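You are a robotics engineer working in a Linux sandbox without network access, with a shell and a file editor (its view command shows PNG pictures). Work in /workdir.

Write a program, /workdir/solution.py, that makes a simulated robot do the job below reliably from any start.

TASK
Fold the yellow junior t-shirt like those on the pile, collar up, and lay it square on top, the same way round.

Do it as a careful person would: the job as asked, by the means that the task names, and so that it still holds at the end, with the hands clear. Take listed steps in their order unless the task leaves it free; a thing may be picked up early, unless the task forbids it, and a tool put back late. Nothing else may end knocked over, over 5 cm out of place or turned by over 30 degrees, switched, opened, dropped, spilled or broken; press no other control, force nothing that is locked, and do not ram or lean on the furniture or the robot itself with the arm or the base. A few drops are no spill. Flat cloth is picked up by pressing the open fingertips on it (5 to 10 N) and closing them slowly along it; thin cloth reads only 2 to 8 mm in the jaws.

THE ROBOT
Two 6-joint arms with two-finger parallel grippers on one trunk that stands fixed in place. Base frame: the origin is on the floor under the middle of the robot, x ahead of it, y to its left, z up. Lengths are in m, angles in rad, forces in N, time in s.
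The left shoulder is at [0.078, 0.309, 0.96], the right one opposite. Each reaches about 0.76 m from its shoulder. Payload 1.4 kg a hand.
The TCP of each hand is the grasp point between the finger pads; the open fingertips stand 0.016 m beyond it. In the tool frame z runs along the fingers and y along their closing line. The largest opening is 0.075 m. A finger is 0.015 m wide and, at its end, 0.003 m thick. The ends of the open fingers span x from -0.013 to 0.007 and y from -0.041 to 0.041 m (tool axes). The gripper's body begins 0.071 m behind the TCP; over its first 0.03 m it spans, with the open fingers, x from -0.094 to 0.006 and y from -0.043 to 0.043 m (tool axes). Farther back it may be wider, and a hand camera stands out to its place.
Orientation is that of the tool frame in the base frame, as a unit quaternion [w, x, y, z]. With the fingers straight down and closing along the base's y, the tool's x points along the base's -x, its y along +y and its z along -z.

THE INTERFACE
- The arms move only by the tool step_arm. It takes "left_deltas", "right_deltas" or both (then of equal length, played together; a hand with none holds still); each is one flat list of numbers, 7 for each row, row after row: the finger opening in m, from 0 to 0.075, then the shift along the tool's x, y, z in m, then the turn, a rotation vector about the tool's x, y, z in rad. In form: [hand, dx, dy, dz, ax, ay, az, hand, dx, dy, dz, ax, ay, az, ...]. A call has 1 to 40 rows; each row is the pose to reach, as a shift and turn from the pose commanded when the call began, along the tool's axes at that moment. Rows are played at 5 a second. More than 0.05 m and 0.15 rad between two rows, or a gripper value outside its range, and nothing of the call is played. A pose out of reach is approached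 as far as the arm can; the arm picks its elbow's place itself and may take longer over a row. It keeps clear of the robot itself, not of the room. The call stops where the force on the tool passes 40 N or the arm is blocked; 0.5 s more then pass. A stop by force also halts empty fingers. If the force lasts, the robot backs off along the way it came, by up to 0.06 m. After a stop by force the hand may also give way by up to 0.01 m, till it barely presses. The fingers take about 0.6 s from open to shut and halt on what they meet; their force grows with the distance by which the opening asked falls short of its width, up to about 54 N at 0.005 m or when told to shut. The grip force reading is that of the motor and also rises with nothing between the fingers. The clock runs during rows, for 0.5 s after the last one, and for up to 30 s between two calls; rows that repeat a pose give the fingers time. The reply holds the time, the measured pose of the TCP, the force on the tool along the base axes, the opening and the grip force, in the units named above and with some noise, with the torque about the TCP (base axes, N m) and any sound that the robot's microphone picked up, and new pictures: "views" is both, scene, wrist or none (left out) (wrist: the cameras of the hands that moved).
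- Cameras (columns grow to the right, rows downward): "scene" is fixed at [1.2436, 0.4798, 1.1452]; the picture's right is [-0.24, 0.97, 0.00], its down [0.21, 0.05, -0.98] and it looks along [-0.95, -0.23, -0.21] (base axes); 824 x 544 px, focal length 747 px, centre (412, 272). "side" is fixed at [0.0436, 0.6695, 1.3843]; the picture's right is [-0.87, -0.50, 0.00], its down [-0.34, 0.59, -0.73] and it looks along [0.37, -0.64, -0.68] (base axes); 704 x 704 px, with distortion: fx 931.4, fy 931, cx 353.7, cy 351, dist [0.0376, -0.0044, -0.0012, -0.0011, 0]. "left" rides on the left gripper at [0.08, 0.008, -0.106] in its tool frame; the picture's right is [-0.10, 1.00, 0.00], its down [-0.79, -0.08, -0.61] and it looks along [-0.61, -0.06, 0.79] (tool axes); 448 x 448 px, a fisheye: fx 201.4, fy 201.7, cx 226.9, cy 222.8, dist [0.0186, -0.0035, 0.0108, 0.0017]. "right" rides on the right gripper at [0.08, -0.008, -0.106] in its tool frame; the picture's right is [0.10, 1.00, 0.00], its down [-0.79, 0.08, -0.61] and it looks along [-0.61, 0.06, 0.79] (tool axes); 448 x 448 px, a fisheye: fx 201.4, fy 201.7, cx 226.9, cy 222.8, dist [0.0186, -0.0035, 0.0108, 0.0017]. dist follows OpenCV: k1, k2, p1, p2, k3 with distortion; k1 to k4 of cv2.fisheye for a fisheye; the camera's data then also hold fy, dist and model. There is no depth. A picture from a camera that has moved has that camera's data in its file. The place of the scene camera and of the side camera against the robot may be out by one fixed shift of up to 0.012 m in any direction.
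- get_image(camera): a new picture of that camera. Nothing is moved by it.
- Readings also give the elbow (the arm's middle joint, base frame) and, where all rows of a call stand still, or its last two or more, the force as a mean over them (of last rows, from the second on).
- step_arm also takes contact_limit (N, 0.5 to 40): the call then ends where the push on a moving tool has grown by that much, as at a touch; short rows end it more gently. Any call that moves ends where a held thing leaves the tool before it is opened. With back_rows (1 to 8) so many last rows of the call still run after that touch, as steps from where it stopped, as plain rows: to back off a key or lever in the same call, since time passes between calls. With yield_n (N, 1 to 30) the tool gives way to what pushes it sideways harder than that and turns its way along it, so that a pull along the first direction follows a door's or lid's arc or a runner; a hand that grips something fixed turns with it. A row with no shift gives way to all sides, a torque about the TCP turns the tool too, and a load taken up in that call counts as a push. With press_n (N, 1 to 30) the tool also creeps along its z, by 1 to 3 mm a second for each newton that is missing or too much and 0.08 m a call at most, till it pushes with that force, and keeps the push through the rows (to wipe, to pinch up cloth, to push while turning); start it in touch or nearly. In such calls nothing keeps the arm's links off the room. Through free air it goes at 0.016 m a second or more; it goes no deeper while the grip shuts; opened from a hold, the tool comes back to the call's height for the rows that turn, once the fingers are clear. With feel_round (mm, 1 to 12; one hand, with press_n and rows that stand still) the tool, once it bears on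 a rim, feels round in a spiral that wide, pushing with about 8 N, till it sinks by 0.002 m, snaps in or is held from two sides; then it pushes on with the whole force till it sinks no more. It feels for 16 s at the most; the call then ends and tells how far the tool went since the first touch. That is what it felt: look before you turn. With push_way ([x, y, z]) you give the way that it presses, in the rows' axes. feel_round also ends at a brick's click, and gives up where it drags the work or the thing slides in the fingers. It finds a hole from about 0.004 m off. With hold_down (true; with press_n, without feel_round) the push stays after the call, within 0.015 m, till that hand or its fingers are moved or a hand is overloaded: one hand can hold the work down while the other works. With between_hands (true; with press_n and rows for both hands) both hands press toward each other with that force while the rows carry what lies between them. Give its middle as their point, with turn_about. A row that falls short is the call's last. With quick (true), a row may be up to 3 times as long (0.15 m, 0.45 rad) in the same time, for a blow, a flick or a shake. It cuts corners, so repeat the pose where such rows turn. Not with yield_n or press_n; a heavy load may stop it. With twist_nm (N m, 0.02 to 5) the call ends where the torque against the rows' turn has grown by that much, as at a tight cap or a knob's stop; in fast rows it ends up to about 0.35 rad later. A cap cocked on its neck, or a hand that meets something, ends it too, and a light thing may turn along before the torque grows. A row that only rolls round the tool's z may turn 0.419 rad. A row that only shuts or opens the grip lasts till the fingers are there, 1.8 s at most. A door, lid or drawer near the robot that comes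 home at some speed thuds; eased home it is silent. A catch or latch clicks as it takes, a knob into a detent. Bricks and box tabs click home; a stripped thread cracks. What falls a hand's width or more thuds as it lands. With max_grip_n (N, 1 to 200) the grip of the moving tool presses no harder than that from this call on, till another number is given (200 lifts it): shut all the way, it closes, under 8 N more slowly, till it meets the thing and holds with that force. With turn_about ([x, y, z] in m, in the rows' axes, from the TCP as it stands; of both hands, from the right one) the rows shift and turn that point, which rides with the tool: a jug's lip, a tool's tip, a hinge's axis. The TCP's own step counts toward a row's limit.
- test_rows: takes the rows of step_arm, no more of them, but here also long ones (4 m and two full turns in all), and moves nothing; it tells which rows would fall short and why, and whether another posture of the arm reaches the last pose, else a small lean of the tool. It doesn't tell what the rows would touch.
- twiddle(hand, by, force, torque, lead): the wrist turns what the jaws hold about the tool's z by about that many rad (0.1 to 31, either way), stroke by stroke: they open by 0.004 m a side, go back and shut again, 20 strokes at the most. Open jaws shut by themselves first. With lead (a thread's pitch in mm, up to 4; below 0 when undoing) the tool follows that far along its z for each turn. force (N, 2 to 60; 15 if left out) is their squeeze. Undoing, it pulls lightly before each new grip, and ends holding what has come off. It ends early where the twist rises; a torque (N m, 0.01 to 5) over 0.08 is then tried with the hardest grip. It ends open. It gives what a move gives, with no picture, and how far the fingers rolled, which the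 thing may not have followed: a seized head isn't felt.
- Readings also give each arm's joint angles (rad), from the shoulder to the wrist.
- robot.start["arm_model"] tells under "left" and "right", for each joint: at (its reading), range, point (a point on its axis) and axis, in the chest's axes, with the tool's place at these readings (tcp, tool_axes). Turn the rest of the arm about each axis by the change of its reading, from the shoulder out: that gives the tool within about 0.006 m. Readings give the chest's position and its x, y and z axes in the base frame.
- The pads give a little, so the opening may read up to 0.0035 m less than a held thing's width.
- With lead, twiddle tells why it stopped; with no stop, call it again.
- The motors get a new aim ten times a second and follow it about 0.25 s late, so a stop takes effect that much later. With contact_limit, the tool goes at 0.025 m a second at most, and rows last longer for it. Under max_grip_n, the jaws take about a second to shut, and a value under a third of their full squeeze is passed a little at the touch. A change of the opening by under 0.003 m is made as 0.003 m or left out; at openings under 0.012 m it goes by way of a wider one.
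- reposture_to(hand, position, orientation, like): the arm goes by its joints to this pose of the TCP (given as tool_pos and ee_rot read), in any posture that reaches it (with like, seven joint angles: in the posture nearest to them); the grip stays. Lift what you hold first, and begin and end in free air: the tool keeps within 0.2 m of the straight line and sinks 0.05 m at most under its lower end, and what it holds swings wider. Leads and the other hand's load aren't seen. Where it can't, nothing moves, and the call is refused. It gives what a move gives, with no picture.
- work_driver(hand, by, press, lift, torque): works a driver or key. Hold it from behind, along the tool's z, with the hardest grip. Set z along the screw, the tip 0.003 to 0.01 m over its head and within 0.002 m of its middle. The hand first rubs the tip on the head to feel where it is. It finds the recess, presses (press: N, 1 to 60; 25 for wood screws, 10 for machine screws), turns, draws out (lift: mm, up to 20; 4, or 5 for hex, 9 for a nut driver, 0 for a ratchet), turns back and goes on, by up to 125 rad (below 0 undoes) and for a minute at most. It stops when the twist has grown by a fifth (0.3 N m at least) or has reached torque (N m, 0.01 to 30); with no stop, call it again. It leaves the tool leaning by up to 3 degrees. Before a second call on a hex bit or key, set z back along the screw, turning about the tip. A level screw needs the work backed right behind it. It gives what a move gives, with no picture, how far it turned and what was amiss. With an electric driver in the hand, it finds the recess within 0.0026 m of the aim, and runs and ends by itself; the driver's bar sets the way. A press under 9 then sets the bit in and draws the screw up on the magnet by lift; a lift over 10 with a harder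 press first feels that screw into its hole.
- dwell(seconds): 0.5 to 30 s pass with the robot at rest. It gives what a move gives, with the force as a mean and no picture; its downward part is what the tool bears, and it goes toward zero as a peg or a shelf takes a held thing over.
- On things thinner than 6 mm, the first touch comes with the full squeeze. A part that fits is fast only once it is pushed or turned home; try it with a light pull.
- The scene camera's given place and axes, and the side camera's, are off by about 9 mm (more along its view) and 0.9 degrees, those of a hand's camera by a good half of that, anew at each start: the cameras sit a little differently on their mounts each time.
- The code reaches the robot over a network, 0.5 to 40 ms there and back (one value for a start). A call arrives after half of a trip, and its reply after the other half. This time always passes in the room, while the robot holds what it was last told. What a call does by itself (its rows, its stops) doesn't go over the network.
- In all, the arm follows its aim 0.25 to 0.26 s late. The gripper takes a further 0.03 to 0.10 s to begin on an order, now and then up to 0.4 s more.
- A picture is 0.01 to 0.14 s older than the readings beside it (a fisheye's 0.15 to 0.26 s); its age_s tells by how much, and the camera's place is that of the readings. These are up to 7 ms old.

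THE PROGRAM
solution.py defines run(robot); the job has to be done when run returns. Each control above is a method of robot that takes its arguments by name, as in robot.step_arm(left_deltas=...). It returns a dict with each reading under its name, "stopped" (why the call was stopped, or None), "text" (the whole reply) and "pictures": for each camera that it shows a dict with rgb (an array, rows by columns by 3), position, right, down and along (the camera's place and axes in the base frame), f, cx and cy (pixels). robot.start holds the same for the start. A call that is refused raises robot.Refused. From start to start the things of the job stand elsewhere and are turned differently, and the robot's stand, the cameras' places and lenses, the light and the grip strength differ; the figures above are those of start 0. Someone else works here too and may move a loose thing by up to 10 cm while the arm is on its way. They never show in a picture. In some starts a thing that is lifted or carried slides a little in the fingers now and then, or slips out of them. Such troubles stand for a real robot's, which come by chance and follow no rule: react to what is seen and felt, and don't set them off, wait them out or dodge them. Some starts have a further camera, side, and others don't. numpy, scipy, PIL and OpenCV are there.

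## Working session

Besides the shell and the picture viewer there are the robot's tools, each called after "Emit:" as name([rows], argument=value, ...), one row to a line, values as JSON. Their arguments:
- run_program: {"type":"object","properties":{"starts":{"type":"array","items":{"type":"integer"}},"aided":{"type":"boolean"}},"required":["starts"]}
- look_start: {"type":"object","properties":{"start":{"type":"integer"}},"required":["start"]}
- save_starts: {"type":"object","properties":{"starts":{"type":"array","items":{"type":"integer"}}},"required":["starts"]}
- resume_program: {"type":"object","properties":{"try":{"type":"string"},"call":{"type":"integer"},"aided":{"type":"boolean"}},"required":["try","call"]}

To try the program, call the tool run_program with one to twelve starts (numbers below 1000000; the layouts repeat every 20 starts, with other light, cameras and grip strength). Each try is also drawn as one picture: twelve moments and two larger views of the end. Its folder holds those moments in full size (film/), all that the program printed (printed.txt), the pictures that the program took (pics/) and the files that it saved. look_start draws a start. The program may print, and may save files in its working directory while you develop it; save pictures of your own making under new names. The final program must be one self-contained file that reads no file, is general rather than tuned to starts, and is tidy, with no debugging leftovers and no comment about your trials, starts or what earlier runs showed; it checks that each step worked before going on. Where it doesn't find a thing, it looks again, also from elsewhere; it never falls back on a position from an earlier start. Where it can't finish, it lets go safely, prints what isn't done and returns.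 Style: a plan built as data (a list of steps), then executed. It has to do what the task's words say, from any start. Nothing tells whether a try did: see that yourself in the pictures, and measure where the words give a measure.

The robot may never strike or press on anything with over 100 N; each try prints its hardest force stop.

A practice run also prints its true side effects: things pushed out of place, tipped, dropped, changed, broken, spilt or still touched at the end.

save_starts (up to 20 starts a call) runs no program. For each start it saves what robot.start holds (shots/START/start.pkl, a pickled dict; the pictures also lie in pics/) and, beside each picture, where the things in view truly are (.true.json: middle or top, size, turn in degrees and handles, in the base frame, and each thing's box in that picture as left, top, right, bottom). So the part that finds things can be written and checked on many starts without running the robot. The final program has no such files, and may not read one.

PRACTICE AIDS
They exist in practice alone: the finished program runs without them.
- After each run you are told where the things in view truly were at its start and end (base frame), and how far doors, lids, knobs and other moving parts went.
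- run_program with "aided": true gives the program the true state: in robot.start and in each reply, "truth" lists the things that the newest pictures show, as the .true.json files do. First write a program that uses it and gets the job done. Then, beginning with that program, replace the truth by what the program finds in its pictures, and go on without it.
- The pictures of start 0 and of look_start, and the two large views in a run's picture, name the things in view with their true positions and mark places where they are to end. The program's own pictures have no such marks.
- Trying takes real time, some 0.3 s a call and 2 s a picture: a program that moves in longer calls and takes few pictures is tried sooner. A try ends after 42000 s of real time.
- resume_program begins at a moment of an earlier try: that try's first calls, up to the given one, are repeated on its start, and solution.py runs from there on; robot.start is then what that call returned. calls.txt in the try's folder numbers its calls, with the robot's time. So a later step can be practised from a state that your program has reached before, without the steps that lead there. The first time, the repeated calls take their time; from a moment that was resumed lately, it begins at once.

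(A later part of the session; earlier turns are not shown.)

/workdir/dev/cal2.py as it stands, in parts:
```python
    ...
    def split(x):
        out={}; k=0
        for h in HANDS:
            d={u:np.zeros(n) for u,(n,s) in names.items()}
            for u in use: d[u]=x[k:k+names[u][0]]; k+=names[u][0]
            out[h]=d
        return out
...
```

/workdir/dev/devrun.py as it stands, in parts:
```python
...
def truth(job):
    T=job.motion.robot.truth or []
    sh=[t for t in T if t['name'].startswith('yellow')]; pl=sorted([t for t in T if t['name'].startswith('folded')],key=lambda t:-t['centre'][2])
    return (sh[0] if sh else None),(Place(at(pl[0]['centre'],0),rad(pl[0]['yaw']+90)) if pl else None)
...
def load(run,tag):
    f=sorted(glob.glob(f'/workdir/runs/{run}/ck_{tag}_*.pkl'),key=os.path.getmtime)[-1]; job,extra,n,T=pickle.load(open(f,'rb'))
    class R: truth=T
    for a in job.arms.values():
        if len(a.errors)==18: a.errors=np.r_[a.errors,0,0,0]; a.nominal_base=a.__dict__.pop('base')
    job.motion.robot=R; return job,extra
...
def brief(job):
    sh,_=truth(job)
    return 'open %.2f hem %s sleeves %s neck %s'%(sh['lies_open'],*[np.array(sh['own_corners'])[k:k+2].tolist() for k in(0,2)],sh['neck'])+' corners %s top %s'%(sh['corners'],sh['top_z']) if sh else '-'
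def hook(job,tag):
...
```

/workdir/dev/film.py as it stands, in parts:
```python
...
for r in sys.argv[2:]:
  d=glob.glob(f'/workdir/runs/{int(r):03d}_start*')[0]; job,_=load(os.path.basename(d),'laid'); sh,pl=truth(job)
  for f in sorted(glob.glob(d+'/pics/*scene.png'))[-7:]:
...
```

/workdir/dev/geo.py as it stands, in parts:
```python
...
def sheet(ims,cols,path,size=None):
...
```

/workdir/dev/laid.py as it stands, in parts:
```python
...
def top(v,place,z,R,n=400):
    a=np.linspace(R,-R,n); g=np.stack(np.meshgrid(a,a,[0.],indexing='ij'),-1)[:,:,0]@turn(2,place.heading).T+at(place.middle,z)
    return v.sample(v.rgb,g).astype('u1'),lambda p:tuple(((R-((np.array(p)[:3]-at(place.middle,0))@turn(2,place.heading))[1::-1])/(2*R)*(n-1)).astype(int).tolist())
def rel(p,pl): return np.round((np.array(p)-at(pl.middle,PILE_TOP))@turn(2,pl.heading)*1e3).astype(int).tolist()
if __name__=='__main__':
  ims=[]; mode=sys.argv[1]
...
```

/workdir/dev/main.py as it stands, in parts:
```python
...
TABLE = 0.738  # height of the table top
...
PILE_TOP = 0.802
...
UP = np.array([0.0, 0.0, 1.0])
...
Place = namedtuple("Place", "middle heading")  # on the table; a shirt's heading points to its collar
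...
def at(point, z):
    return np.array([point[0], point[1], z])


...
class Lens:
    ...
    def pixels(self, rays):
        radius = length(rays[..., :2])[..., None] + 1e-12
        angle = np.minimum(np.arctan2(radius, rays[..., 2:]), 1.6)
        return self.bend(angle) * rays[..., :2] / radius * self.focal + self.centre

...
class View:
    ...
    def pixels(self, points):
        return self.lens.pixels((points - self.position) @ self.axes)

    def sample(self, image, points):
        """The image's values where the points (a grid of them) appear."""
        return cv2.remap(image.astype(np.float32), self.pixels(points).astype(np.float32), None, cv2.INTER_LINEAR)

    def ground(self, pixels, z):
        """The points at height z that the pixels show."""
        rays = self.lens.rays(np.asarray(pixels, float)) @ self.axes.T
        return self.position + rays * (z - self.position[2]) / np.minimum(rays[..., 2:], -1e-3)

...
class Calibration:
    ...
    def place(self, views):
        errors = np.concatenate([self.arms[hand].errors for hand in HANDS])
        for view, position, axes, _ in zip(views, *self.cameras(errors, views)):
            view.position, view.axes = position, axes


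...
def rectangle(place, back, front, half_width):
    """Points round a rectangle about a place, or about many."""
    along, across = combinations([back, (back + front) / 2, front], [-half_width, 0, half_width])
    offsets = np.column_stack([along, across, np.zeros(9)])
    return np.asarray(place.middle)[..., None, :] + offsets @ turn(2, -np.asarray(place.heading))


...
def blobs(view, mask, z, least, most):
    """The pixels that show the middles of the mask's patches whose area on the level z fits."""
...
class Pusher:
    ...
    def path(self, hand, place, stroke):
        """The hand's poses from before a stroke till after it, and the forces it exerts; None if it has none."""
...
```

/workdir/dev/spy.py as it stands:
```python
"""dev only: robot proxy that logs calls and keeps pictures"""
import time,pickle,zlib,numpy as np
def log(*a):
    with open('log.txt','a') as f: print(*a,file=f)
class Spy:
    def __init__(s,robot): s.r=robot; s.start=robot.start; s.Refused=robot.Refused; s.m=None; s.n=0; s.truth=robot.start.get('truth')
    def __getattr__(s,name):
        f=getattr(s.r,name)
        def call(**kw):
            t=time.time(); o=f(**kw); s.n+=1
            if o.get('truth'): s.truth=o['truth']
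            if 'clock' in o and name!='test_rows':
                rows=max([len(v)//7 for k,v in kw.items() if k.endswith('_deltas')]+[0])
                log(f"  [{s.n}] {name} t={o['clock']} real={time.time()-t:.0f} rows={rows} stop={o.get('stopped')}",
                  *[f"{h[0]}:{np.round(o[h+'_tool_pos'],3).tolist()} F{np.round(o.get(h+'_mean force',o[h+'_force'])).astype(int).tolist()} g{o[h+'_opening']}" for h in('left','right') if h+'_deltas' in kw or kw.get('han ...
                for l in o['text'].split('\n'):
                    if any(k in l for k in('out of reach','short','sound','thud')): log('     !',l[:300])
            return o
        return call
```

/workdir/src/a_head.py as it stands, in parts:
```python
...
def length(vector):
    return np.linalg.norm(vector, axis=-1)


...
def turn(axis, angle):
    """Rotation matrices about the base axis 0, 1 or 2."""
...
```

Emit:
run_program(starts=[161,163,167,169,172,174,162,165,170,171,176,179], aided=true)

```text
start 161: the program ran to its end; ended at 408 s after 144 calls; force stops 0; side effects: none; picture: runs/081_start161/film.png
truly, at the start (base frame, m): yellow junior t-shirt middle [0.387, -0.19, 0.77], its own corners (two of the hem, then the upper outer ends) [[0.351, -0.183, 0.742], [0.386, -0.215, 0.742], [0.403, -0.28, 0.741], [0.408, -0.097, 0.741]], the middle of its top edge [0.452, -0.192, 0.741], 21% lying open; folded yellow t-shirt middle [0.47, -0.466, 0.792], turned -83.0 degrees; folded yellow t-shirt middle [0.471, -0.461, 0.771], turned -82.0 degrees; folded yellow t-shirt middle [0.478, -0.468, 0.75], turned -85.0 degrees
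truly, at the end (base frame, m): yellow junior t-shirt middle [0.463, -0.464, 0.816], its own corners (two of the hem, then the upper outer ends) [[0.529, -0.431, 0.807], [0.537, -0.507, 0.811], [0.484, -0.459, 0.803], [0.537, -0.479, 0.811]], the middle of its top edge [0.584, -0.456, 0.792], 31% lying open; folded yellow t-shirt middle [0.462, -0.475, 0.792], turned -86.0 degrees; folded yellow t-shirt middle [0.464, -0.472, 0.771], turned -85.0 degrees; folded yellow t-shirt middle [0.472, -0.467, 0.75], turned -91.0 degrees; junior price sign middle [0.85, -0.62, 0.805], turned -90.0 degrees
The shirt lies folded on the pile.

start 163: the program ran to its end; ended at 809 s after 303 calls; force stops 0; side effects: none; picture: runs/081_start163/film.png
truly, at the start (base frame, m): yellow junior t-shirt middle [0.59, -0.16, 0.77], its own corners (two of the hem, then the upper outer ends) [[0.555, -0.171, 0.742], [0.601, -0.181, 0.742], [0.648, -0.231, 0.741], [0.563, -0.068, 0.741]], the middle of its top edge [0.648, -0.13, 0.741], 21% lying open; folded yellow t-shirt middle [0.514, -0.533, 0.792], turned -102.0 degrees; folded yellow t-shirt middle [0.512, -0.54, 0.771], turned -101.0 degrees; folded yellow t-shirt middle [0.517, -0.545, 0.75], turned -103.0 degrees
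truly, at the end (base frame, m): yellow junior t-shirt middle [0.522, -0.536, 0.819], its own corners (two of the hem, then the upper outer ends) [[0.589, -0.52, 0.817], [0.58, -0.584, 0.823], [0.603, -0.537, 0.803], [0.575, -0.485, 0.817]], the middle of its top edge [0.631, -0.569, 0.807], 29% lying open; folded yellow t-shirt middle [0.525, -0.544, 0.792], turned -102.0 degrees; folded yellow t-shirt middle [0.524, -0.551, 0.771], turned -102.0 degrees; folded yellow t-shirt middle [0.519, -0.542, 0.75], turned -100.0 degrees
Could not fold the shirt in half: the print does not show
Could not fold the shirt in half: the print does not show
Could not fold the shirt in half: the print does not show
Could not check the folded shirt: the print does not show
Could not check the folded shirt: the print does not show
Not done: check the folded shirt

start 167: the program ran to its end; ended at 427 s after 162 calls; force stops 0; side effects: none; picture: runs/081_start167/film.png
truly, at the start (base frame, m): yellow junior t-shirt middle [0.558, 0.028, 0.77], its own corners (two of the hem, then the upper outer ends) [[0.527, 0.009, 0.742], [0.574, 0.01, 0.742], [0.632, -0.026, 0.741], [0.509, 0.11, 0.741]], the middle of its top edge [0.606, 0.072, 0.741], 20% lying open; folded yellow t-shirt middle [0.557, -0.33, 0.792], turned -103.0 degrees; folded yellow t-shirt middle [0.555, -0.336, 0.771], turned -102.0 degrees
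truly, at the end (base frame, m): yellow junior t-shirt middle [0.55, -0.324, 0.816], its own corners (two of the hem, then the upper outer ends) [[0.632, -0.31, 0.81], [0.618, -0.366, 0.809], [0.603, -0.328, 0.806], [0.563, -0.367, 0.813]], the middle of its top edge [0.67, -0.34, 0.799], 30% lying open; folded yellow t-shirt middle [0.551, -0.329, 0.792], turned -103.0 degrees; folded yellow t-shirt middle [0.549, -0.335, 0.771], turned -102.0 degrees; folded yellow t-shirt middle [0.549, -0.335, 0.75], turned -100.0 degrees
The shirt lies folded on the pile.

start 169: the program ran to its end; ended at 298 s after 108 calls; force stops 0; side effects: none; picture: runs/081_start169/film.png
truly, at the start (base frame, m): yellow junior t-shirt middle [0.399, -0.022, 0.77], its own corners (two of the hem, then the upper outer ends) [[0.367, -0.041, 0.742], [0.415, -0.041, 0.742], [0.471, -0.079, 0.741], [0.352, 0.061, 0.741]], the middle of its top edge [0.449, 0.019, 0.741], 21% lying open; folded yellow t-shirt middle [0.393, -0.268, 0.792], turned -77.0 degrees; folded yellow t-shirt middle [0.393, -0.265, 0.771], turned -76.0 degrees; folded yellow t-shirt middle [0.4, -0.268, 0.75], turned -78.0 degrees
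truly, at the end (base frame, m): yellow junior t-shirt middle [0.402, -0.271, 0.815], its own corners (two of the hem, then the upper outer ends) [[0.46, -0.218, 0.806], [0.494, -0.279, 0.815], [0.44, -0.261, 0.809], [0.427, -0.298, 0.819]], the middle of its top edge [0.517, -0.248, 0.797], 30% lying open; folded yellow t-shirt middle [0.401, -0.271, 0.792], turned -79.0 degrees; folded yellow t-shirt middle [0.401, -0.266, 0.771], turned -78.0 degrees; folded yellow t-shirt middle [0.405, -0.266, 0.75], turned -78.0 degrees
The shirt lies folded on the pile.

start 172: the program ran to its end; ended at 396 s after 136 calls; force stops 0; side effects: none; picture: runs/081_start172/film.png
truly, at the start (base frame, m): yellow junior t-shirt middle [0.428, -0.197, 0.77], its own corners (two of the hem, then the upper outer ends) [[0.393, -0.207, 0.742], [0.438, -0.22, 0.742], [0.482, -0.271, 0.741], [0.405, -0.105, 0.741]], the middle of its top edge [0.487, -0.17, 0.741], 21% lying open; folded yellow t-shirt middle [0.477, -0.478, 0.792], turned -86.0 degrees; folded yellow t-shirt middle [0.478, -0.475, 0.771], turned -85.0 degrees; folded yellow t-shirt middle [0.484, -0.482, 0.75], turned -88.0 degrees
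truly, at the end (base frame, m): yellow junior t-shirt middle [0.481, -0.48, 0.818], its own corners (two of the hem, then the upper outer ends) [[0.54, -0.462, 0.818], [0.557, -0.507, 0.822], [0.55, -0.474, 0.811], [0.5, -0.509, 0.828]], the middle of its top edge [0.597, -0.494, 0.803], 28% lying open; folded yellow t-shirt middle [0.481, -0.485, 0.792], turned -94.0 degrees; folded yellow t-shirt middle [0.48, -0.488, 0.771], turned -93.0 degrees; folded yellow t-shirt middle [0.481, -0.485, 0.75], turned -93.0 degrees
The shirt lies folded on the pile.

start 174: the program ran to its end; ended at 436 s after 165 calls; force stops 0; side effects: none; picture: runs/081_start174/film.png
truly, at the start (base frame, m): yellow junior t-shirt middle [0.286, -0.206, 0.77], its own corners (two of the hem, then the upper outer ends) [[0.251, -0.215, 0.742], [0.297, -0.229, 0.742], [0.34, -0.281, 0.741], [0.265, -0.113, 0.741]], the middle of its top edge [0.346, -0.18, 0.741], 21% lying open; folded yellow t-shirt middle [0.291, -0.421, 0.792], turned -77.0 degrees; folded yellow t-shirt middle [0.29, -0.417, 0.771], turned -76.0 degrees; folded yellow t-shirt middle [0.298, -0.42, 0.75], turned -79.0 degrees
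truly, at the end (base frame, m): yellow junior t-shirt middle [0.278, -0.446, 0.816], its own corners (two of the hem, then the upper outer ends) [[0.372, -0.396, 0.804], [0.359, -0.443, 0.804], [0.306, -0.437, 0.803], [0.299, -0.488, 0.816]], the middle of its top edge [0.385, -0.431, 0.806], 28% lying open; folded yellow t-shirt middle [0.28, -0.449, 0.792], turned -85.0 degrees; folded yellow t-shirt middle [0.288, -0.436, 0.771], turned -86.0 degrees; folded yellow t-shirt middle [0.289, -0.436, 0.75], turned -86.0 degrees
The shirt lies folded on the pile.

start 162: the program ran to its end; ended at 345 s after 130 calls; force stops 0; side effects: none; picture: runs/081_start162/film.png
truly, at the start (base frame, m): yellow junior t-shirt middle [0.389, 0.029, 0.77], its own corners (two of the hem, then the upper outer ends) [[0.353, 0.024, 0.742], [0.397, 0.006, 0.742], [0.436, -0.049, 0.741], [0.376, 0.124, 0.741]], the middle of its top edge [0.451, 0.051, 0.741], 20% lying open; folded yellow t-shirt middle [0.436, -0.319, 0.792], turned -114.0 degrees; folded yellow t-shirt middle [0.433, -0.317, 0.771], turned -113.0 degrees; folded yellow t-shirt middle [0.436, -0.323, 0.75], turned -115.0 degrees
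truly, at the end (base frame, m): yellow junior t-shirt middle [0.449, -0.327, 0.815], its own corners (two of the hem, then the upper outer ends) [[0.536, -0.323, 0.808], [0.503, -0.384, 0.816], [0.5, -0.318, 0.803], [0.473, -0.376, 0.815]], the middle of its top edge [0.563, -0.367, 0.796], 30% lying open; folded yellow t-shirt middle [0.449, -0.328, 0.792], turned -111.0 degrees; folded yellow t-shirt middle [0.447, -0.328, 0.771], turned -110.0 degrees; folded yellow t-shirt middle [0.452, -0.327, 0.75], turned -110.0 degrees
The shirt lies folded on the pile.

start 165: the program ran to its end; ended at 275 s after 90 calls; force stops 0; side effects: none; picture: runs/081_start165/film.png
truly, at the start (base frame, m): yellow junior t-shirt middle [0.426, -0.106, 0.77], its own corners (two of the hem, then the upper outer ends) [[0.39, -0.107, 0.742], [0.432, -0.129, 0.742], [0.464, -0.189, 0.741], [0.423, -0.01, 0.741]], the middle of its top edge [0.49, -0.091, 0.741], 21% lying open; folded yellow t-shirt middle [0.467, -0.351, 0.792], turned -78.0 degrees; folded yellow t-shirt middle [0.467, -0.347, 0.771], turned -77.0 degrees; folded yellow t-shirt middle [0.475, -0.35, 0.75], turned -80.0 degrees
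truly, at the end (base frame, m): yellow junior t-shirt middle [0.464, -0.361, 0.815], its own corners (two of the hem, then the upper outer ends) [[0.52, -0.3, 0.808], [0.541, -0.374, 0.807], [0.494, -0.338, 0.803], [0.507, -0.382, 0.812]], the middle of its top edge [0.58, -0.322, 0.804], 32% lying open; folded yellow t-shirt middle [0.469, -0.355, 0.792], turned -74.0 degrees; folded yellow t-shirt middle [0.469, -0.354, 0.771], turned -73.0 degrees; folded yellow t-shirt middle [0.473, -0.353, 0.75], turned -73.0 degrees
The shirt lies folded on the pile.

start 170: the program ran to its end; ended at 300 s after 106 calls; force stops 0; side effects: none; picture: runs/081_start170/film.png
truly, at the start (base frame, m): yellow junior t-shirt middle [0.37, -0.038, 0.77], its own corners (two of the hem, then the upper outer ends) [[0.334, -0.039, 0.742], [0.374, -0.062, 0.742], [0.405, -0.123, 0.741], [0.371, 0.057, 0.741]], the middle of its top edge [0.434, -0.027, 0.741], 20% lying open; folded yellow t-shirt middle [0.43, -0.311, 0.792], turned -92.0 degrees; folded yellow t-shirt middle [0.429, -0.311, 0.771], turned -91.0 degrees; folded yellow t-shirt middle [0.434, -0.319, 0.75], turned -93.0 degrees
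truly, at the end (base frame, m): yellow junior t-shirt middle [0.428, -0.308, 0.816], its own corners (two of the hem, then the upper outer ends) [[0.519, -0.277, 0.804], [0.5, -0.335, 0.813], [0.459, -0.301, 0.809], [0.435, -0.341, 0.815]], the middle of its top edge [0.544, -0.312, 0.801], 28% lying open; folded yellow t-shirt middle [0.427, -0.306, 0.792], turned -95.0 degrees; folded yellow t-shirt middle [0.426, -0.309, 0.771], turned -94.0 degrees; folded yellow t-shirt middle [0.43, -0.308, 0.75], turned -93.0 degrees
The shirt lies folded on the pile.

start 171: the program ran to its end; ended at 515 s after 192 calls; force stops 0; side effects: none; picture: runs/081_start171/film.png
truly, at the start (base frame, m): yellow junior t-shirt middle [0.518, -0.159, 0.77], its own corners (two of the hem, then the upper outer ends) [[0.483, -0.168, 0.742], [0.528, -0.18, 0.742], [0.573, -0.231, 0.741], [0.493, -0.066, 0.741]], the middle of its top edge [0.577, -0.13, 0.741], 21% lying open; folded yellow t-shirt middle [0.543, -0.444, 0.792], turned -59.0 degrees; folded yellow t-shirt middle [0.541, -0.449, 0.771], turned -58.0 degrees; folded yellow t-shirt middle [0.549, -0.45, 0.75], turned -61.0 degrees
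truly, at the end (base frame, m): yellow junior t-shirt middle [0.563, -0.436, 0.814], its own corners (two of the hem, then the upper outer ends) [[0.607, -0.392, 0.807], [0.65, -0.439, 0.813], [0.59, -0.421, 0.803], [0.621, -0.46, 0.815]], the middle of its top edge [0.678, -0.396, 0.804], 31% lying open; folded yellow t-shirt middle [0.572, -0.435, 0.792], turned -73.0 degrees; folded yellow t-shirt middle [0.571, -0.435, 0.771], turned -73.0 degrees; folded yellow t-shirt middle [0.557, -0.433, 0.75], turned -62.0 degrees; junior price sign middle [0.95, -0.57, 0.805], turned -90.0 degrees
The shirt lies folded on the pile.

start 176: the program ran to its end; ended at 299 s after 107 calls; force stops 0; side effects: none; picture: runs/081_start176/film.png
truly, at the start (base frame, m): yellow junior t-shirt middle [0.409, -0.032, 0.77], its own corners (two of the hem, then the upper outer ends) [[0.375, -0.045, 0.742], [0.421, -0.053, 0.742], [0.47, -0.1, 0.741], [0.378, 0.058, 0.741]], the middle of its top edge [0.466, 0.0, 0.741], 21% lying open; folded yellow t-shirt middle [0.485, -0.338, 0.792], turned -94.0 degrees; folded yellow t-shirt middle [0.484, -0.34, 0.771], turned -92.0 degrees; folded yellow t-shirt middle [0.49, -0.347, 0.75], turned -95.0 degrees
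truly, at the end (base frame, m): yellow junior t-shirt middle [0.485, -0.342, 0.816], its own corners (two of the hem, then the upper outer ends) [[0.562, -0.313, 0.808], [0.561, -0.374, 0.814], [0.513, -0.335, 0.809], [0.542, -0.32, 0.817]], the middle of its top edge [0.601, -0.362, 0.801], 29% lying open; folded yellow t-shirt middle [0.484, -0.345, 0.792], turned -98.0 degrees; folded yellow t-shirt middle [0.485, -0.348, 0.771], turned -98.0 degrees; folded yellow t-shirt middle [0.489, -0.337, 0.75], turned -92.0 degrees; junior price sign middle [0.85, -0.47, 0.805], turned -90.0 degrees
The shirt lies folded on the pile.

start 179: the program ran to its end; ended at 372 s after 129 calls; force stops 0; side effects: none; picture: runs/081_start179/film.png
truly, at the start (base frame, m): yellow junior t-shirt middle [0.517, -0.099, 0.77], its own corners (two of the hem, then the upper outer ends) [[0.482, -0.091, 0.742], [0.516, -0.123, 0.742], [0.53, -0.19, 0.741], [0.541, -0.007, 0.741]], the middle of its top edge [0.582, -0.103, 0.741], 21% lying open; folded yellow t-shirt middle [0.451, -0.468, 0.792], turned -118.0 degrees; folded yellow t-shirt middle [0.447, -0.463, 0.771], turned -116.0 degrees; folded yellow t-shirt middle [0.45, -0.472, 0.75], turned -119.0 degrees
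truly, at the end (base frame, m): yellow junior t-shirt middle [0.432, -0.462, 0.816], its own corners (two of the hem, then the upper outer ends) [[0.494, -0.462, 0.813], [0.479, -0.548, 0.805], [0.453, -0.473, 0.809], [0.46, -0.511, 0.817]], the middle of its top edge [0.543, -0.515, 0.797], 31% lying open; folded yellow t-shirt middle [0.432, -0.464, 0.792], turned -120.0 degrees; folded yellow t-shirt middle [0.429, -0.459, 0.771], turned -119.0 degrees; folded yellow t-shirt middle [0.432, -0.461, 0.75], turned -117.0 degrees
The shirt lies folded on the pile.
```

```bash
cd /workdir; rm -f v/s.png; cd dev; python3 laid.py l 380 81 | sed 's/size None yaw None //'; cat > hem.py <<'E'
import re,glob,sys,numpy as np
for d in sorted(glob.glob(f'/workdir/runs/{int(sys.argv[1]):03d}_start*')):
    L=open(d+'/log.txt').read().split('\n')
    def parse(i):
        v=[float(x) for x in re.findall(r'-?\d+\.\d*(?:e-?\d+)?',L[i].replace('float64',''))]; mid=np.array(v[:2]); h=v[3]
        t=[x for x in L[:i] if x.startswith('  truth')][-1]; w=[float(x) for x in re.findall(r'-?\d+\.\d+',t)]
        R=np.array([[np.cos(h),-np.sin(h)],[np.sin(h),np.cos(h)]]); H=(np.array(w[1:7]).reshape(2,3)[:,:2]-mid)@R; H=H[np.argsort(-H[:,1])]
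        C=(np.array(w[16:28]).reshape(4,3)[:,:2]-mid)@R; C=C[np.argsort(C[:,0])[:2]]; C=C[np.argsort(-C[:,1])]
        return (H*1e3).round().astype(int),(C*1e3).round().astype(int)
    J=[i for i,l in enumerate(L) if l.startswith('   half')]
    if not J: continue
    j=J[0]; i=[i for i,l in enumerate(L[:j]) if l.startswith('   flat')][-1]
    H,_=parse(i); H2,C=parse(j)
    print(d[14:],'flat hem',H[:,0],'fold',C[:,0],'hem',H2[:,0],'total',H2[:,0]-2*C[:,0],*[[x.strip() for x in L[j:] if k in x][:1] for k in ('edge','took')])
E
python3 hem.py 81
```

```text
081_start161 mid [2, 11, 14] corners [[106, 121, -22], [-108, 91, 25], [-102, -65, 26], [102, -92, 14]] top 0.855
081_start162 mid [0, 1, 13] corners [[109, 98, 14], [-102, 95, 23], [-96, -78, 22], [106, -100, 3]] top 0.85
081_start163 mid [-5, 8, 17] corners [[86, 92, 21], [-111, 105, 15], [-85, -77, 27], [93, -99, 2]] top 0.853
081_start165 mid [-7, -4, 13] corners [[104, 98, 10], [-102, 93, 31], [-111, -94, 14], [102, -106, 18]] top 0.848
081_start167 mid [-2, 5, 14] corners [[104, 100, 7], [-103, 94, 38], [-111, -62, 36], [111, -97, 7]] top 0.848
081_start169 mid [1, 1, 13] corners [[99, 102, 5], [-104, 86, 25], [-99, -89, 11], [114, -88, 7]] top 0.855
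081_start170 mid [1, -1, 14] corners [[103, 96, 9], [-95, 86, 29], [-96, -84, 23], [112, -95, 12]] top 0.851
081_start171 mid [-9, 3, 12] corners [[103, 100, 2], [-117, 85, 27], [-113, -76, 21], [98, -94, 8]] top 0.832
081_start172 mid [-1, 6, 17] corners [[96, 97, 10], [-107, 92, 34], [-88, -71, 15], [94, -85, 8]] top 0.856
081_start174 mid [-3, 2, 14] corners [[95, 97, 12], [-102, 92, 25], [-100, -76, 16], [105, -89, 14]] top 0.846
081_start176 mid [1, 3, 15] corners [[108, 96, 12], [-104, 94, 26], [-98, -78, 25], [116, -88, 13]] top 0.847
081_start179 mid [-1, 3, 14] corners [[107, 104, 9], [-101, 91, 35], [-86, -89, 27], [100, -93, 13]] top 0.848
081_start161 flat hem [-276 -292] fold [-130 -139] hem [30 28] total [290 306] ['edge -0.130'] ['took [0.0058, 0.0067]']
081_start162 flat hem [-303 -290] fold [-119 -126] hem [48 39] total [286 291] ['edge -0.126'] ['took [0.0063, 0.006]']
081_start163 flat hem [-314 -262] fold [-123 -112] hem [49 23] total [295 247] ['edge -0.133'] ['took [0.0073, 0.0052]']
081_start165 flat hem [-285 -283] fold [-116 -122] hem [39 64] total [271 308] ['edge -0.120'] ['took [0.0066, 0.0063]']
081_start167 flat hem [-280 -271] fold [-118 -108] hem [61 50] total [297 266] ['edge -0.123'] ['took [0.0062, 0.0062]']
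081_start169 flat hem [-304 -287] fold [-112 -119] hem [50 48] total [274 286] ['edge -0.123'] ['took [0.0062, 0.0062]']
081_start170 flat hem [-300 -287] fold [-106 -114] hem [69 67] total [281 295] ['edge -0.117'] ['took [0.0063, 0.0059]']
081_start171 flat hem [-302 -303] fold [-119 -124] hem [24 57] total [262 305] ['edge -0.121'] ['took [0.0059, 0.0064]']
081_start172 flat hem [-270 -305] fold [-116 -118] hem [35 42] total [267 278] ['edge -0.122'] ['took [0.0062, 0.0062]']
081_start174 flat hem [-324 -308] fold [-103 -112] hem [80 69] total [286 293] ['edge -0.115'] ['took [0.0064, 0.0061]']
081_start176 flat hem [-291 -284] fold [-123 -122] hem [30 56] total [276 300] ['edge -0.123'] ['took [0.0063, 0.0063]']
081_start179 flat hem [-304 -313] fold [-116 -125] hem [36 44] total [268 294] ['edge -0.124'] ['took [0.0061, 0.0064]']
```

View /workdir/v/s.png

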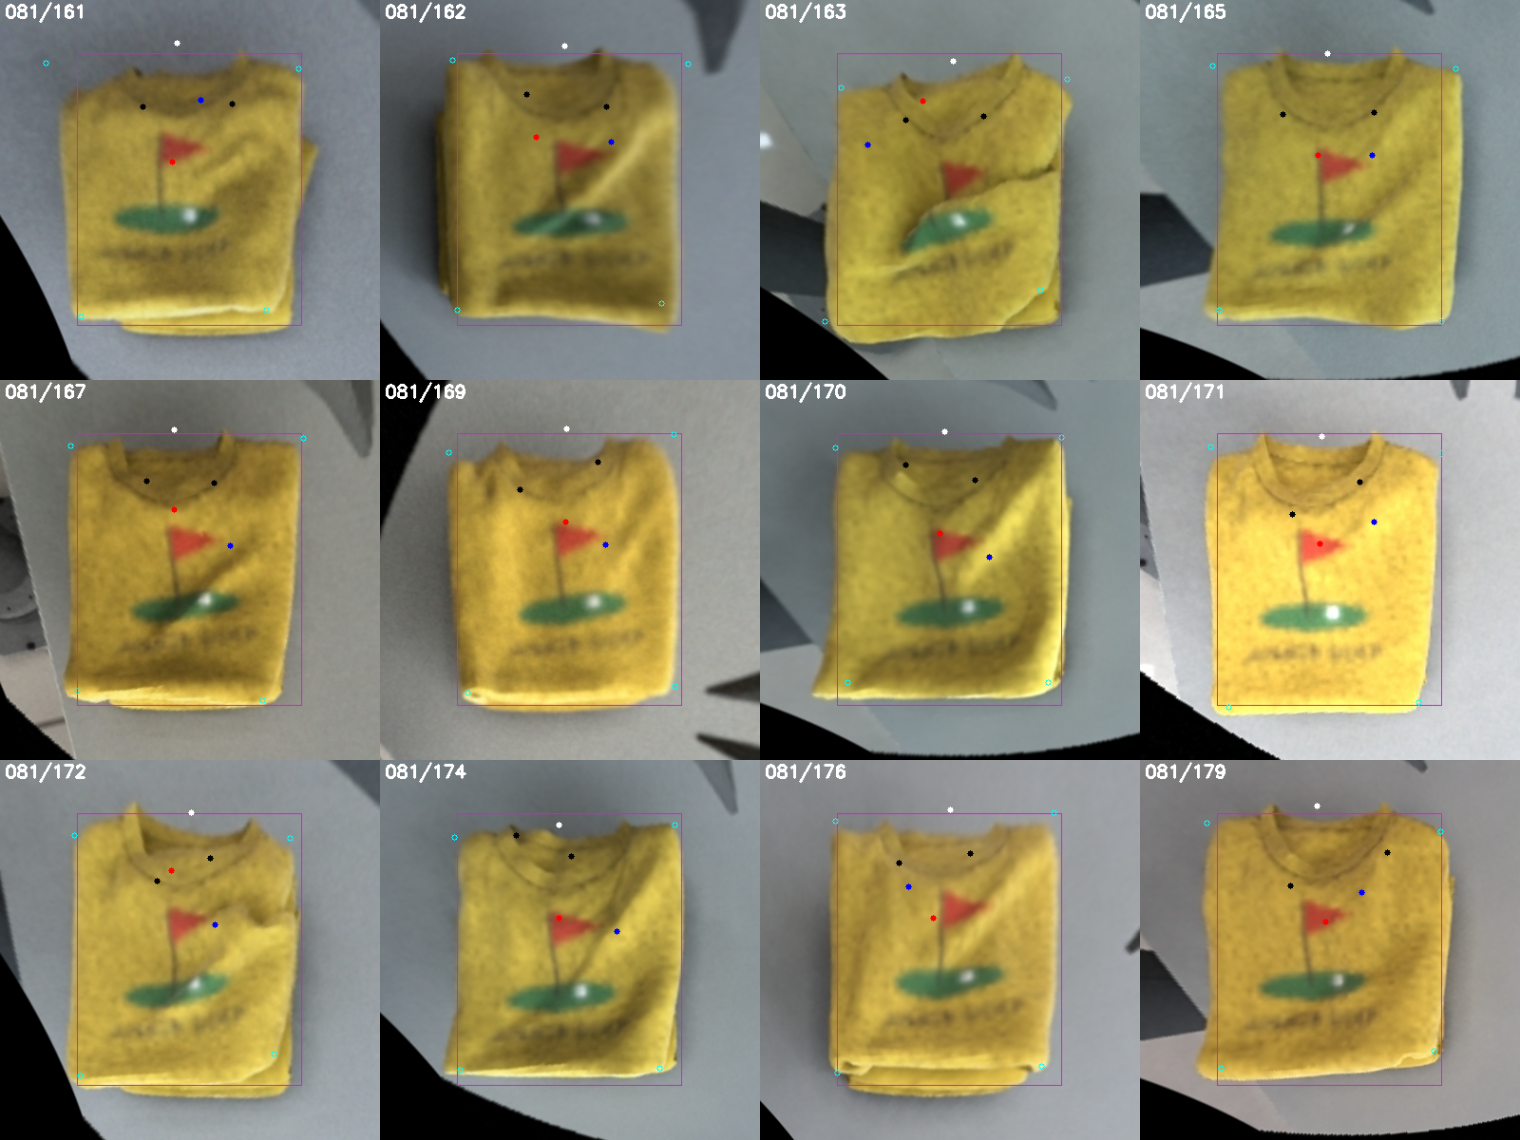

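```bash
cd /workdir/dev; cat > /tmp/a.py <<'E'
from devrun import *
from geo import sheet
ims=[]
fs=sorted(glob.glob('/workdir/runs/081_start163/ck_print*.pkl'),key=os.path.getmtime)[:2]+sorted(glob.glob('/workdir/runs/081_start163/ck_laid*.pkl'))[:1]
for f in fs:
    job,_,n,T=pickle.load(open(f,'rb')); z=TABLE+.005 if 'print' in f else PILE_TOP+.025
    for v in job.calibration.views[-4:]:
        im=v.rgb.copy(); im[v.red]=(255,0,255); im[v.green]=(0,255,255); c=v.pixels(at(job.middle,z))
        ims.append(cv2.resize(cv2.getRectSubPix(im,(260,260),tuple(map(float,c))),(400,400)))
        green = ndimage.binary_fill_holes(ndimage.binary_closing(v.green))
        print(f[-30:],v.hand,'greens',[v.ground(p,z)[:2] for p in blobs(v,green,z,.0011,.0035)],'flags',[v.ground(p,z)[:2] for p in blobs(v,v.red,z,.0002,.0016)])
sheet(ims,4,'/workdir/v/s.png',330)
E
rm -f ../v/s.png; python3 - < /tmp/a.py
```

```text
k_print_353.8_0.435_-0.069.pkl left greens [array([ 0.37 , -0.476])] flags []
k_print_353.8_0.435_-0.069.pkl right greens [] flags []
k_print_353.8_0.435_-0.069.pkl left greens [array([ 1.626, -0.042])] flags []
k_print_353.8_0.435_-0.069.pkl right greens [] flags []
k_print_437.7_0.326_-0.036.pkl left greens [] flags []
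k_print_437.7_0.326_-0.036.pkl right greens [] flags []
k_print_437.7_0.326_-0.036.pkl left greens [array([ 0.414, -0.468])] flags [array([ 0.459, -0.412])]
k_print_437.7_0.326_-0.036.pkl right greens [] flags []
ck_laid_713.3_0.321_-0.405.pkl left greens [] flags [array([ 0.429, -0.32 ])]
ck_laid_713.3_0.321_-0.405.pkl right greens [array([ 0.413, -0.351])] flags [array([ 0.431, -0.319])]
ck_laid_713.3_0.321_-0.405.pkl left greens [array([ 0.418, -0.361])] flags [array([ 0.44, -0.32])]
ck_laid_713.3_0.321_-0.405.pkl right greens [array([ 1.358, -0.408]), array([ 0.397, -0.346])] flags [array([ 1.35 , -0.486]), array([ 0.428, -0.316])]
```

View /workdir/v/s.png

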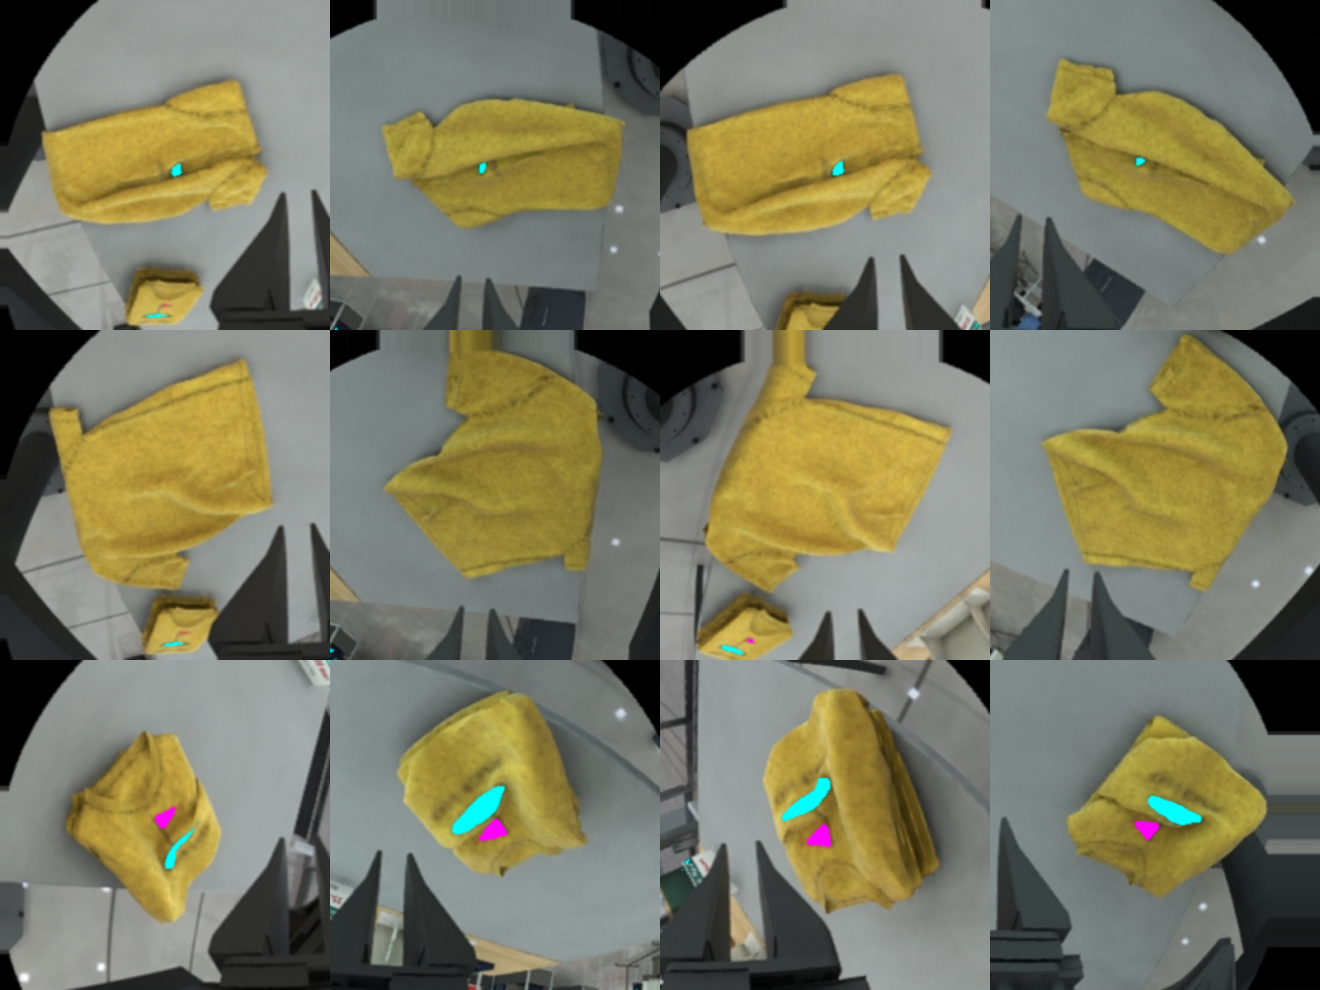

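```bash
cd /workdir/dev; grep -E ">>|took|width|take cost" ../runs/081_start163/log.txt | cut -c1-90 | tr '\n' ';' | cut -c1-2500; cat > states.py <<'E'
#!/usr/bin/env python3
"""states.py size rundir..: top view (robot below) at each heap/hem/print checkpoint"""
from devrun import *
from geo import sheet
from laid import top
ims=[]
for d in sys.argv[2:]:
  for f in sorted([f for t in('heap','hem','print') for f in glob.glob(f'/workdir/runs/{d}/ck_{t}_*.pkl')],key=os.path.getmtime):
    job,_,n,T=pickle.load(open(f,'rb')); sh=[t for t in T if t['name'].startswith('yellow')][0]; place=Place(job.middle,0)
    v=min(job.calibration.views[-4:],key=lambda v:length(at(v.position-job.middle,0))); im,px=top(v,place,.745,.3)
    for p,c in zip(sh['own_corners'],[(0,0,0),(0,0,0),(255,0,0),(0,0,255)]): cv2.circle(im,px(p),4,c,-1)
    cv2.putText(im,d.split('start')[1]+' '+os.path.basename(f).split('_')[1]+' %d'%n,(5,18),0,.6,(255,255,255),2); ims.append(im)
sheet(ims,5,'/workdir/v/s.png',int(sys.argv[1]))
E
rm -f ../v/s.png; python3 states.py 300 081_start163
```

```text
>> survey;>> open_out;   take cost 1.70;   took [0.0039, 0.0062];   width 0.187 tension 0.001;   width 0.237 tension 0.006;   width 0.287 tension 0.004;   width 0.337 tension 0.011;   width 0.387 tension 0.014;   width 0.437 tension 0.035;>> spread;   take cost 0.49;   took [0.0018, 0.0031];   width 0.101 tension 0.005;   width 0.131 tension 0.023;>> fetch_pile;>> fold_in_half;>> SETBACK Crumpled('the print does not show');>> open_out;   take cost 4.61;   took [0.0034, 0.0021];   width 0.402 tension 0.006;   width 0.452 tension 0.011;   width 0.502 tension 0.022;>> spread;   take cost 0.15;   took [0.0036, 0.0023];   width 0.249 tension 0.002;   width 0.279 tension 0.009;   width 0.309 tension 0.021;>> fetch_pile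;>> fold_in_half;>> SETBACK Crumpled('the print does not show');>> open_out;   take cost 0.04;   took [0.0021, 0.0021];   width 0.461 tension 0.005;   width 0.511 tension 0.009;>> spread;   take cost 0.00;   took [0.0031, 0.0023];   width 0.256 tension 0.006;   width 0.286 tension 0.010;   width 0.316 tension 0.027;>> fetch_pile;>> fold_in_half;>> SETBACK Crumpled('the print does not show');>> open_out;   take cost 0.09;   took [0.0026, 0.0034];   width 0.407 tension 0.005;   width 0.457 tension 0.012;   width 0.507 tension 0.028;>> spread;   take cost 0.00;   took [0.0031, 0.0021];   width 0.302 tension 0.003;   width 0.332 tension 0.008;   width 0.362 tension 0.014;>> fetch_pile;>> fold_in_half;   take cost 0.04;   took [0.0031, 0.0018];   width 0.260 tension 0.007;   width 0.280 tension 0.011;>> fold_onto_pile;   take cost 0.02;   took [0.0073, 0.0052];>> inspect;>> SETBACK Setback('the print does not show');>> inspect;>> SETBACK Setback('the print does not show');>> return_pile;>> done;
```

View /workdir/v/s.png

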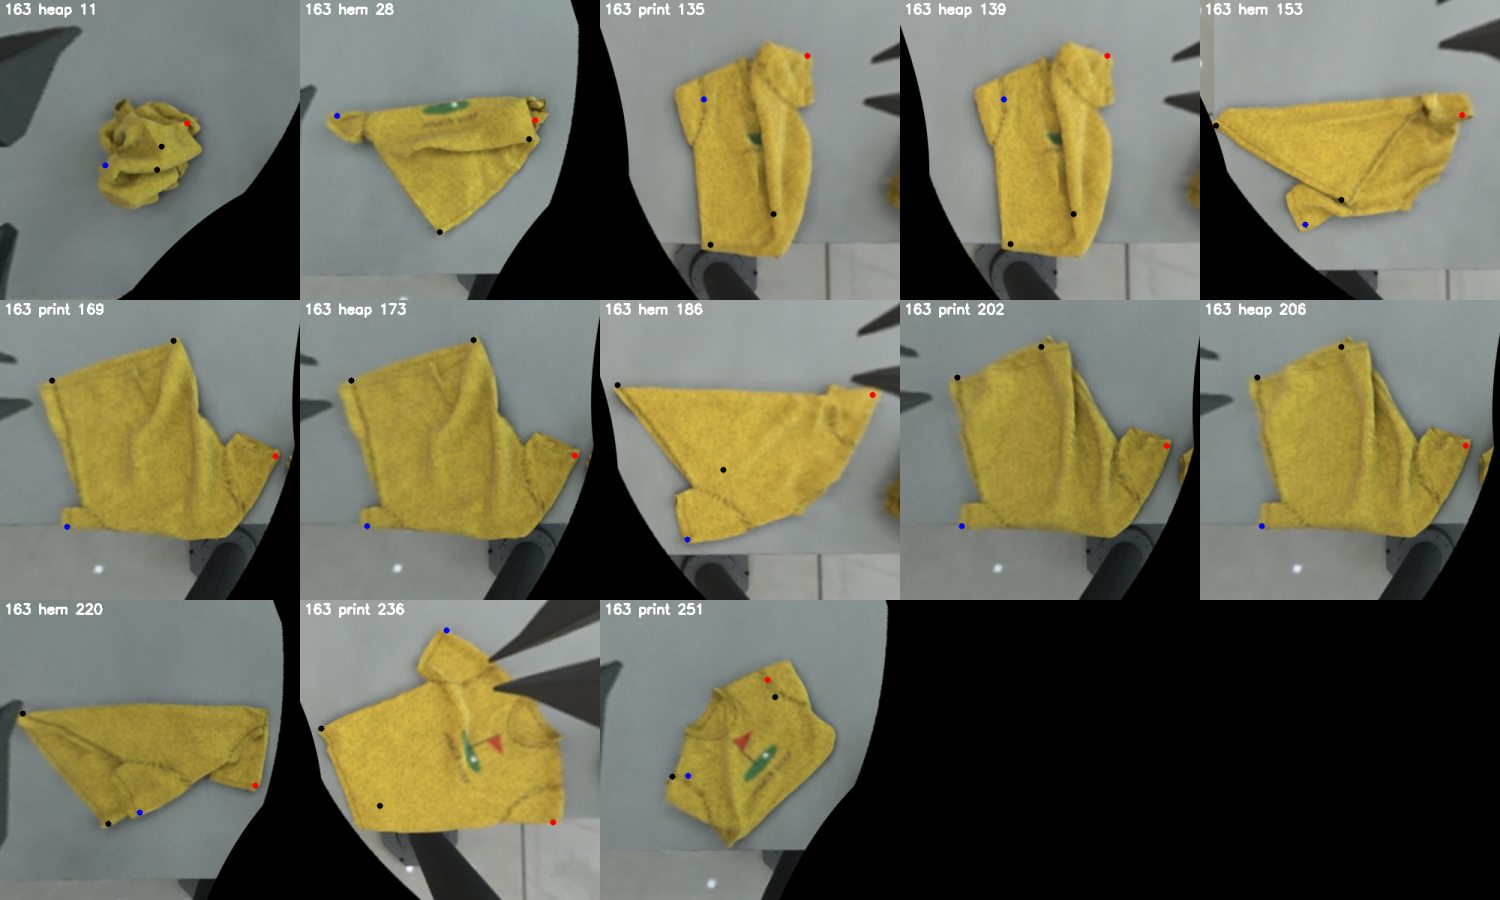

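```bash
cd /workdir/dev; cat > relief.py <<'E'
#!/usr/bin/env python3
"""relief.py size RUN..: stereo height maps of the laid shirt"""
from devrun import *
from geo import sheet
from laid import rel
def relief(views,place,R=.15,cell=.002,levels=np.arange(-.016,.07,.002)):
    a=np.arange(R,-R-1e-6,-cell); g=np.stack(np.meshgrid(a,a,[0.],indexing='ij'),-1)[:,:,0]@turn(2,place.heading).T+at(place.middle,PILE_TOP)
    logs=[np.log(v.rgb[...,:2].mean(-1)+8).astype('f4') for v in views]; S=[]
    for h in levels:
        F=[];W=[]
        for v,l in zip(views,logs):
            x=v.sample(l,g+h*UP); x=x-cv2.GaussianBlur(x,(0,0),2.); x/=np.sqrt(cv2.GaussianBlur(x*x,(0,0),2.)+1e-5)
            w=v.sample(v.yellow,g+h*UP); F.append(x*w)
        s=sum(F)**2-sum(f*f for f in F); S.append(cv2.GaussianBlur(s,(0,0),2.5)/12)
    S=ndimage.gaussian_filter1d(np.array(S),.8,axis=0)
    return levels[S.argmax(0)],S.max(0)
if __name__=='__main__':
  ims=[]
  for r in sys.argv[2:]:
   for d in sorted(glob.glob(f'/workdir/runs/{r}*' if '_' in r else f'/workdir/runs/{int(r):03d}_start*')):
    job,_=load(os.path.basename(d),'laid'); sh,pl=truth(job); t=time.time(); H,C=relief(job.calibration.views[-4:],pl)
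    im=cv2.applyColorMap(np.clip((H+.016)/.076*255,0,255).astype('u1'),cv2.COLORMAP_TURBO)[...,::-1].copy(); im[C<.08]=128
    im=cv2.resize(im,(400,400),interpolation=cv2.INTER_NEAREST); cv2.rectangle(im,(74,47),(326,353),(255,255,255),1)
    cv2.putText(im,d[14:].replace('_start','/')+' top %d'%((sh['top_z']-PILE_TOP)*1e3),(5,18),0,.6,(255,255,255),2); ims.append(im)
  bar=cv2.applyColorMap(np.repeat(np.linspace(255,0,400).astype('u1')[:,None],400,1),cv2.COLORMAP_TURBO)[...,::-1].copy()
  for h in range(0,60,10): cv2.putText(bar,str(h),(5,int(400-(h+16)/76*400)+5),0,.6,(0,0,0),2)
  sheet(ims+[bar],5,'/workdir/v/s.png',int(sys.argv[1]))
E
rm -f ../v/s.png; python3 relief.py 300 81 080_start147 080_start154
```

```text
(no output)
```

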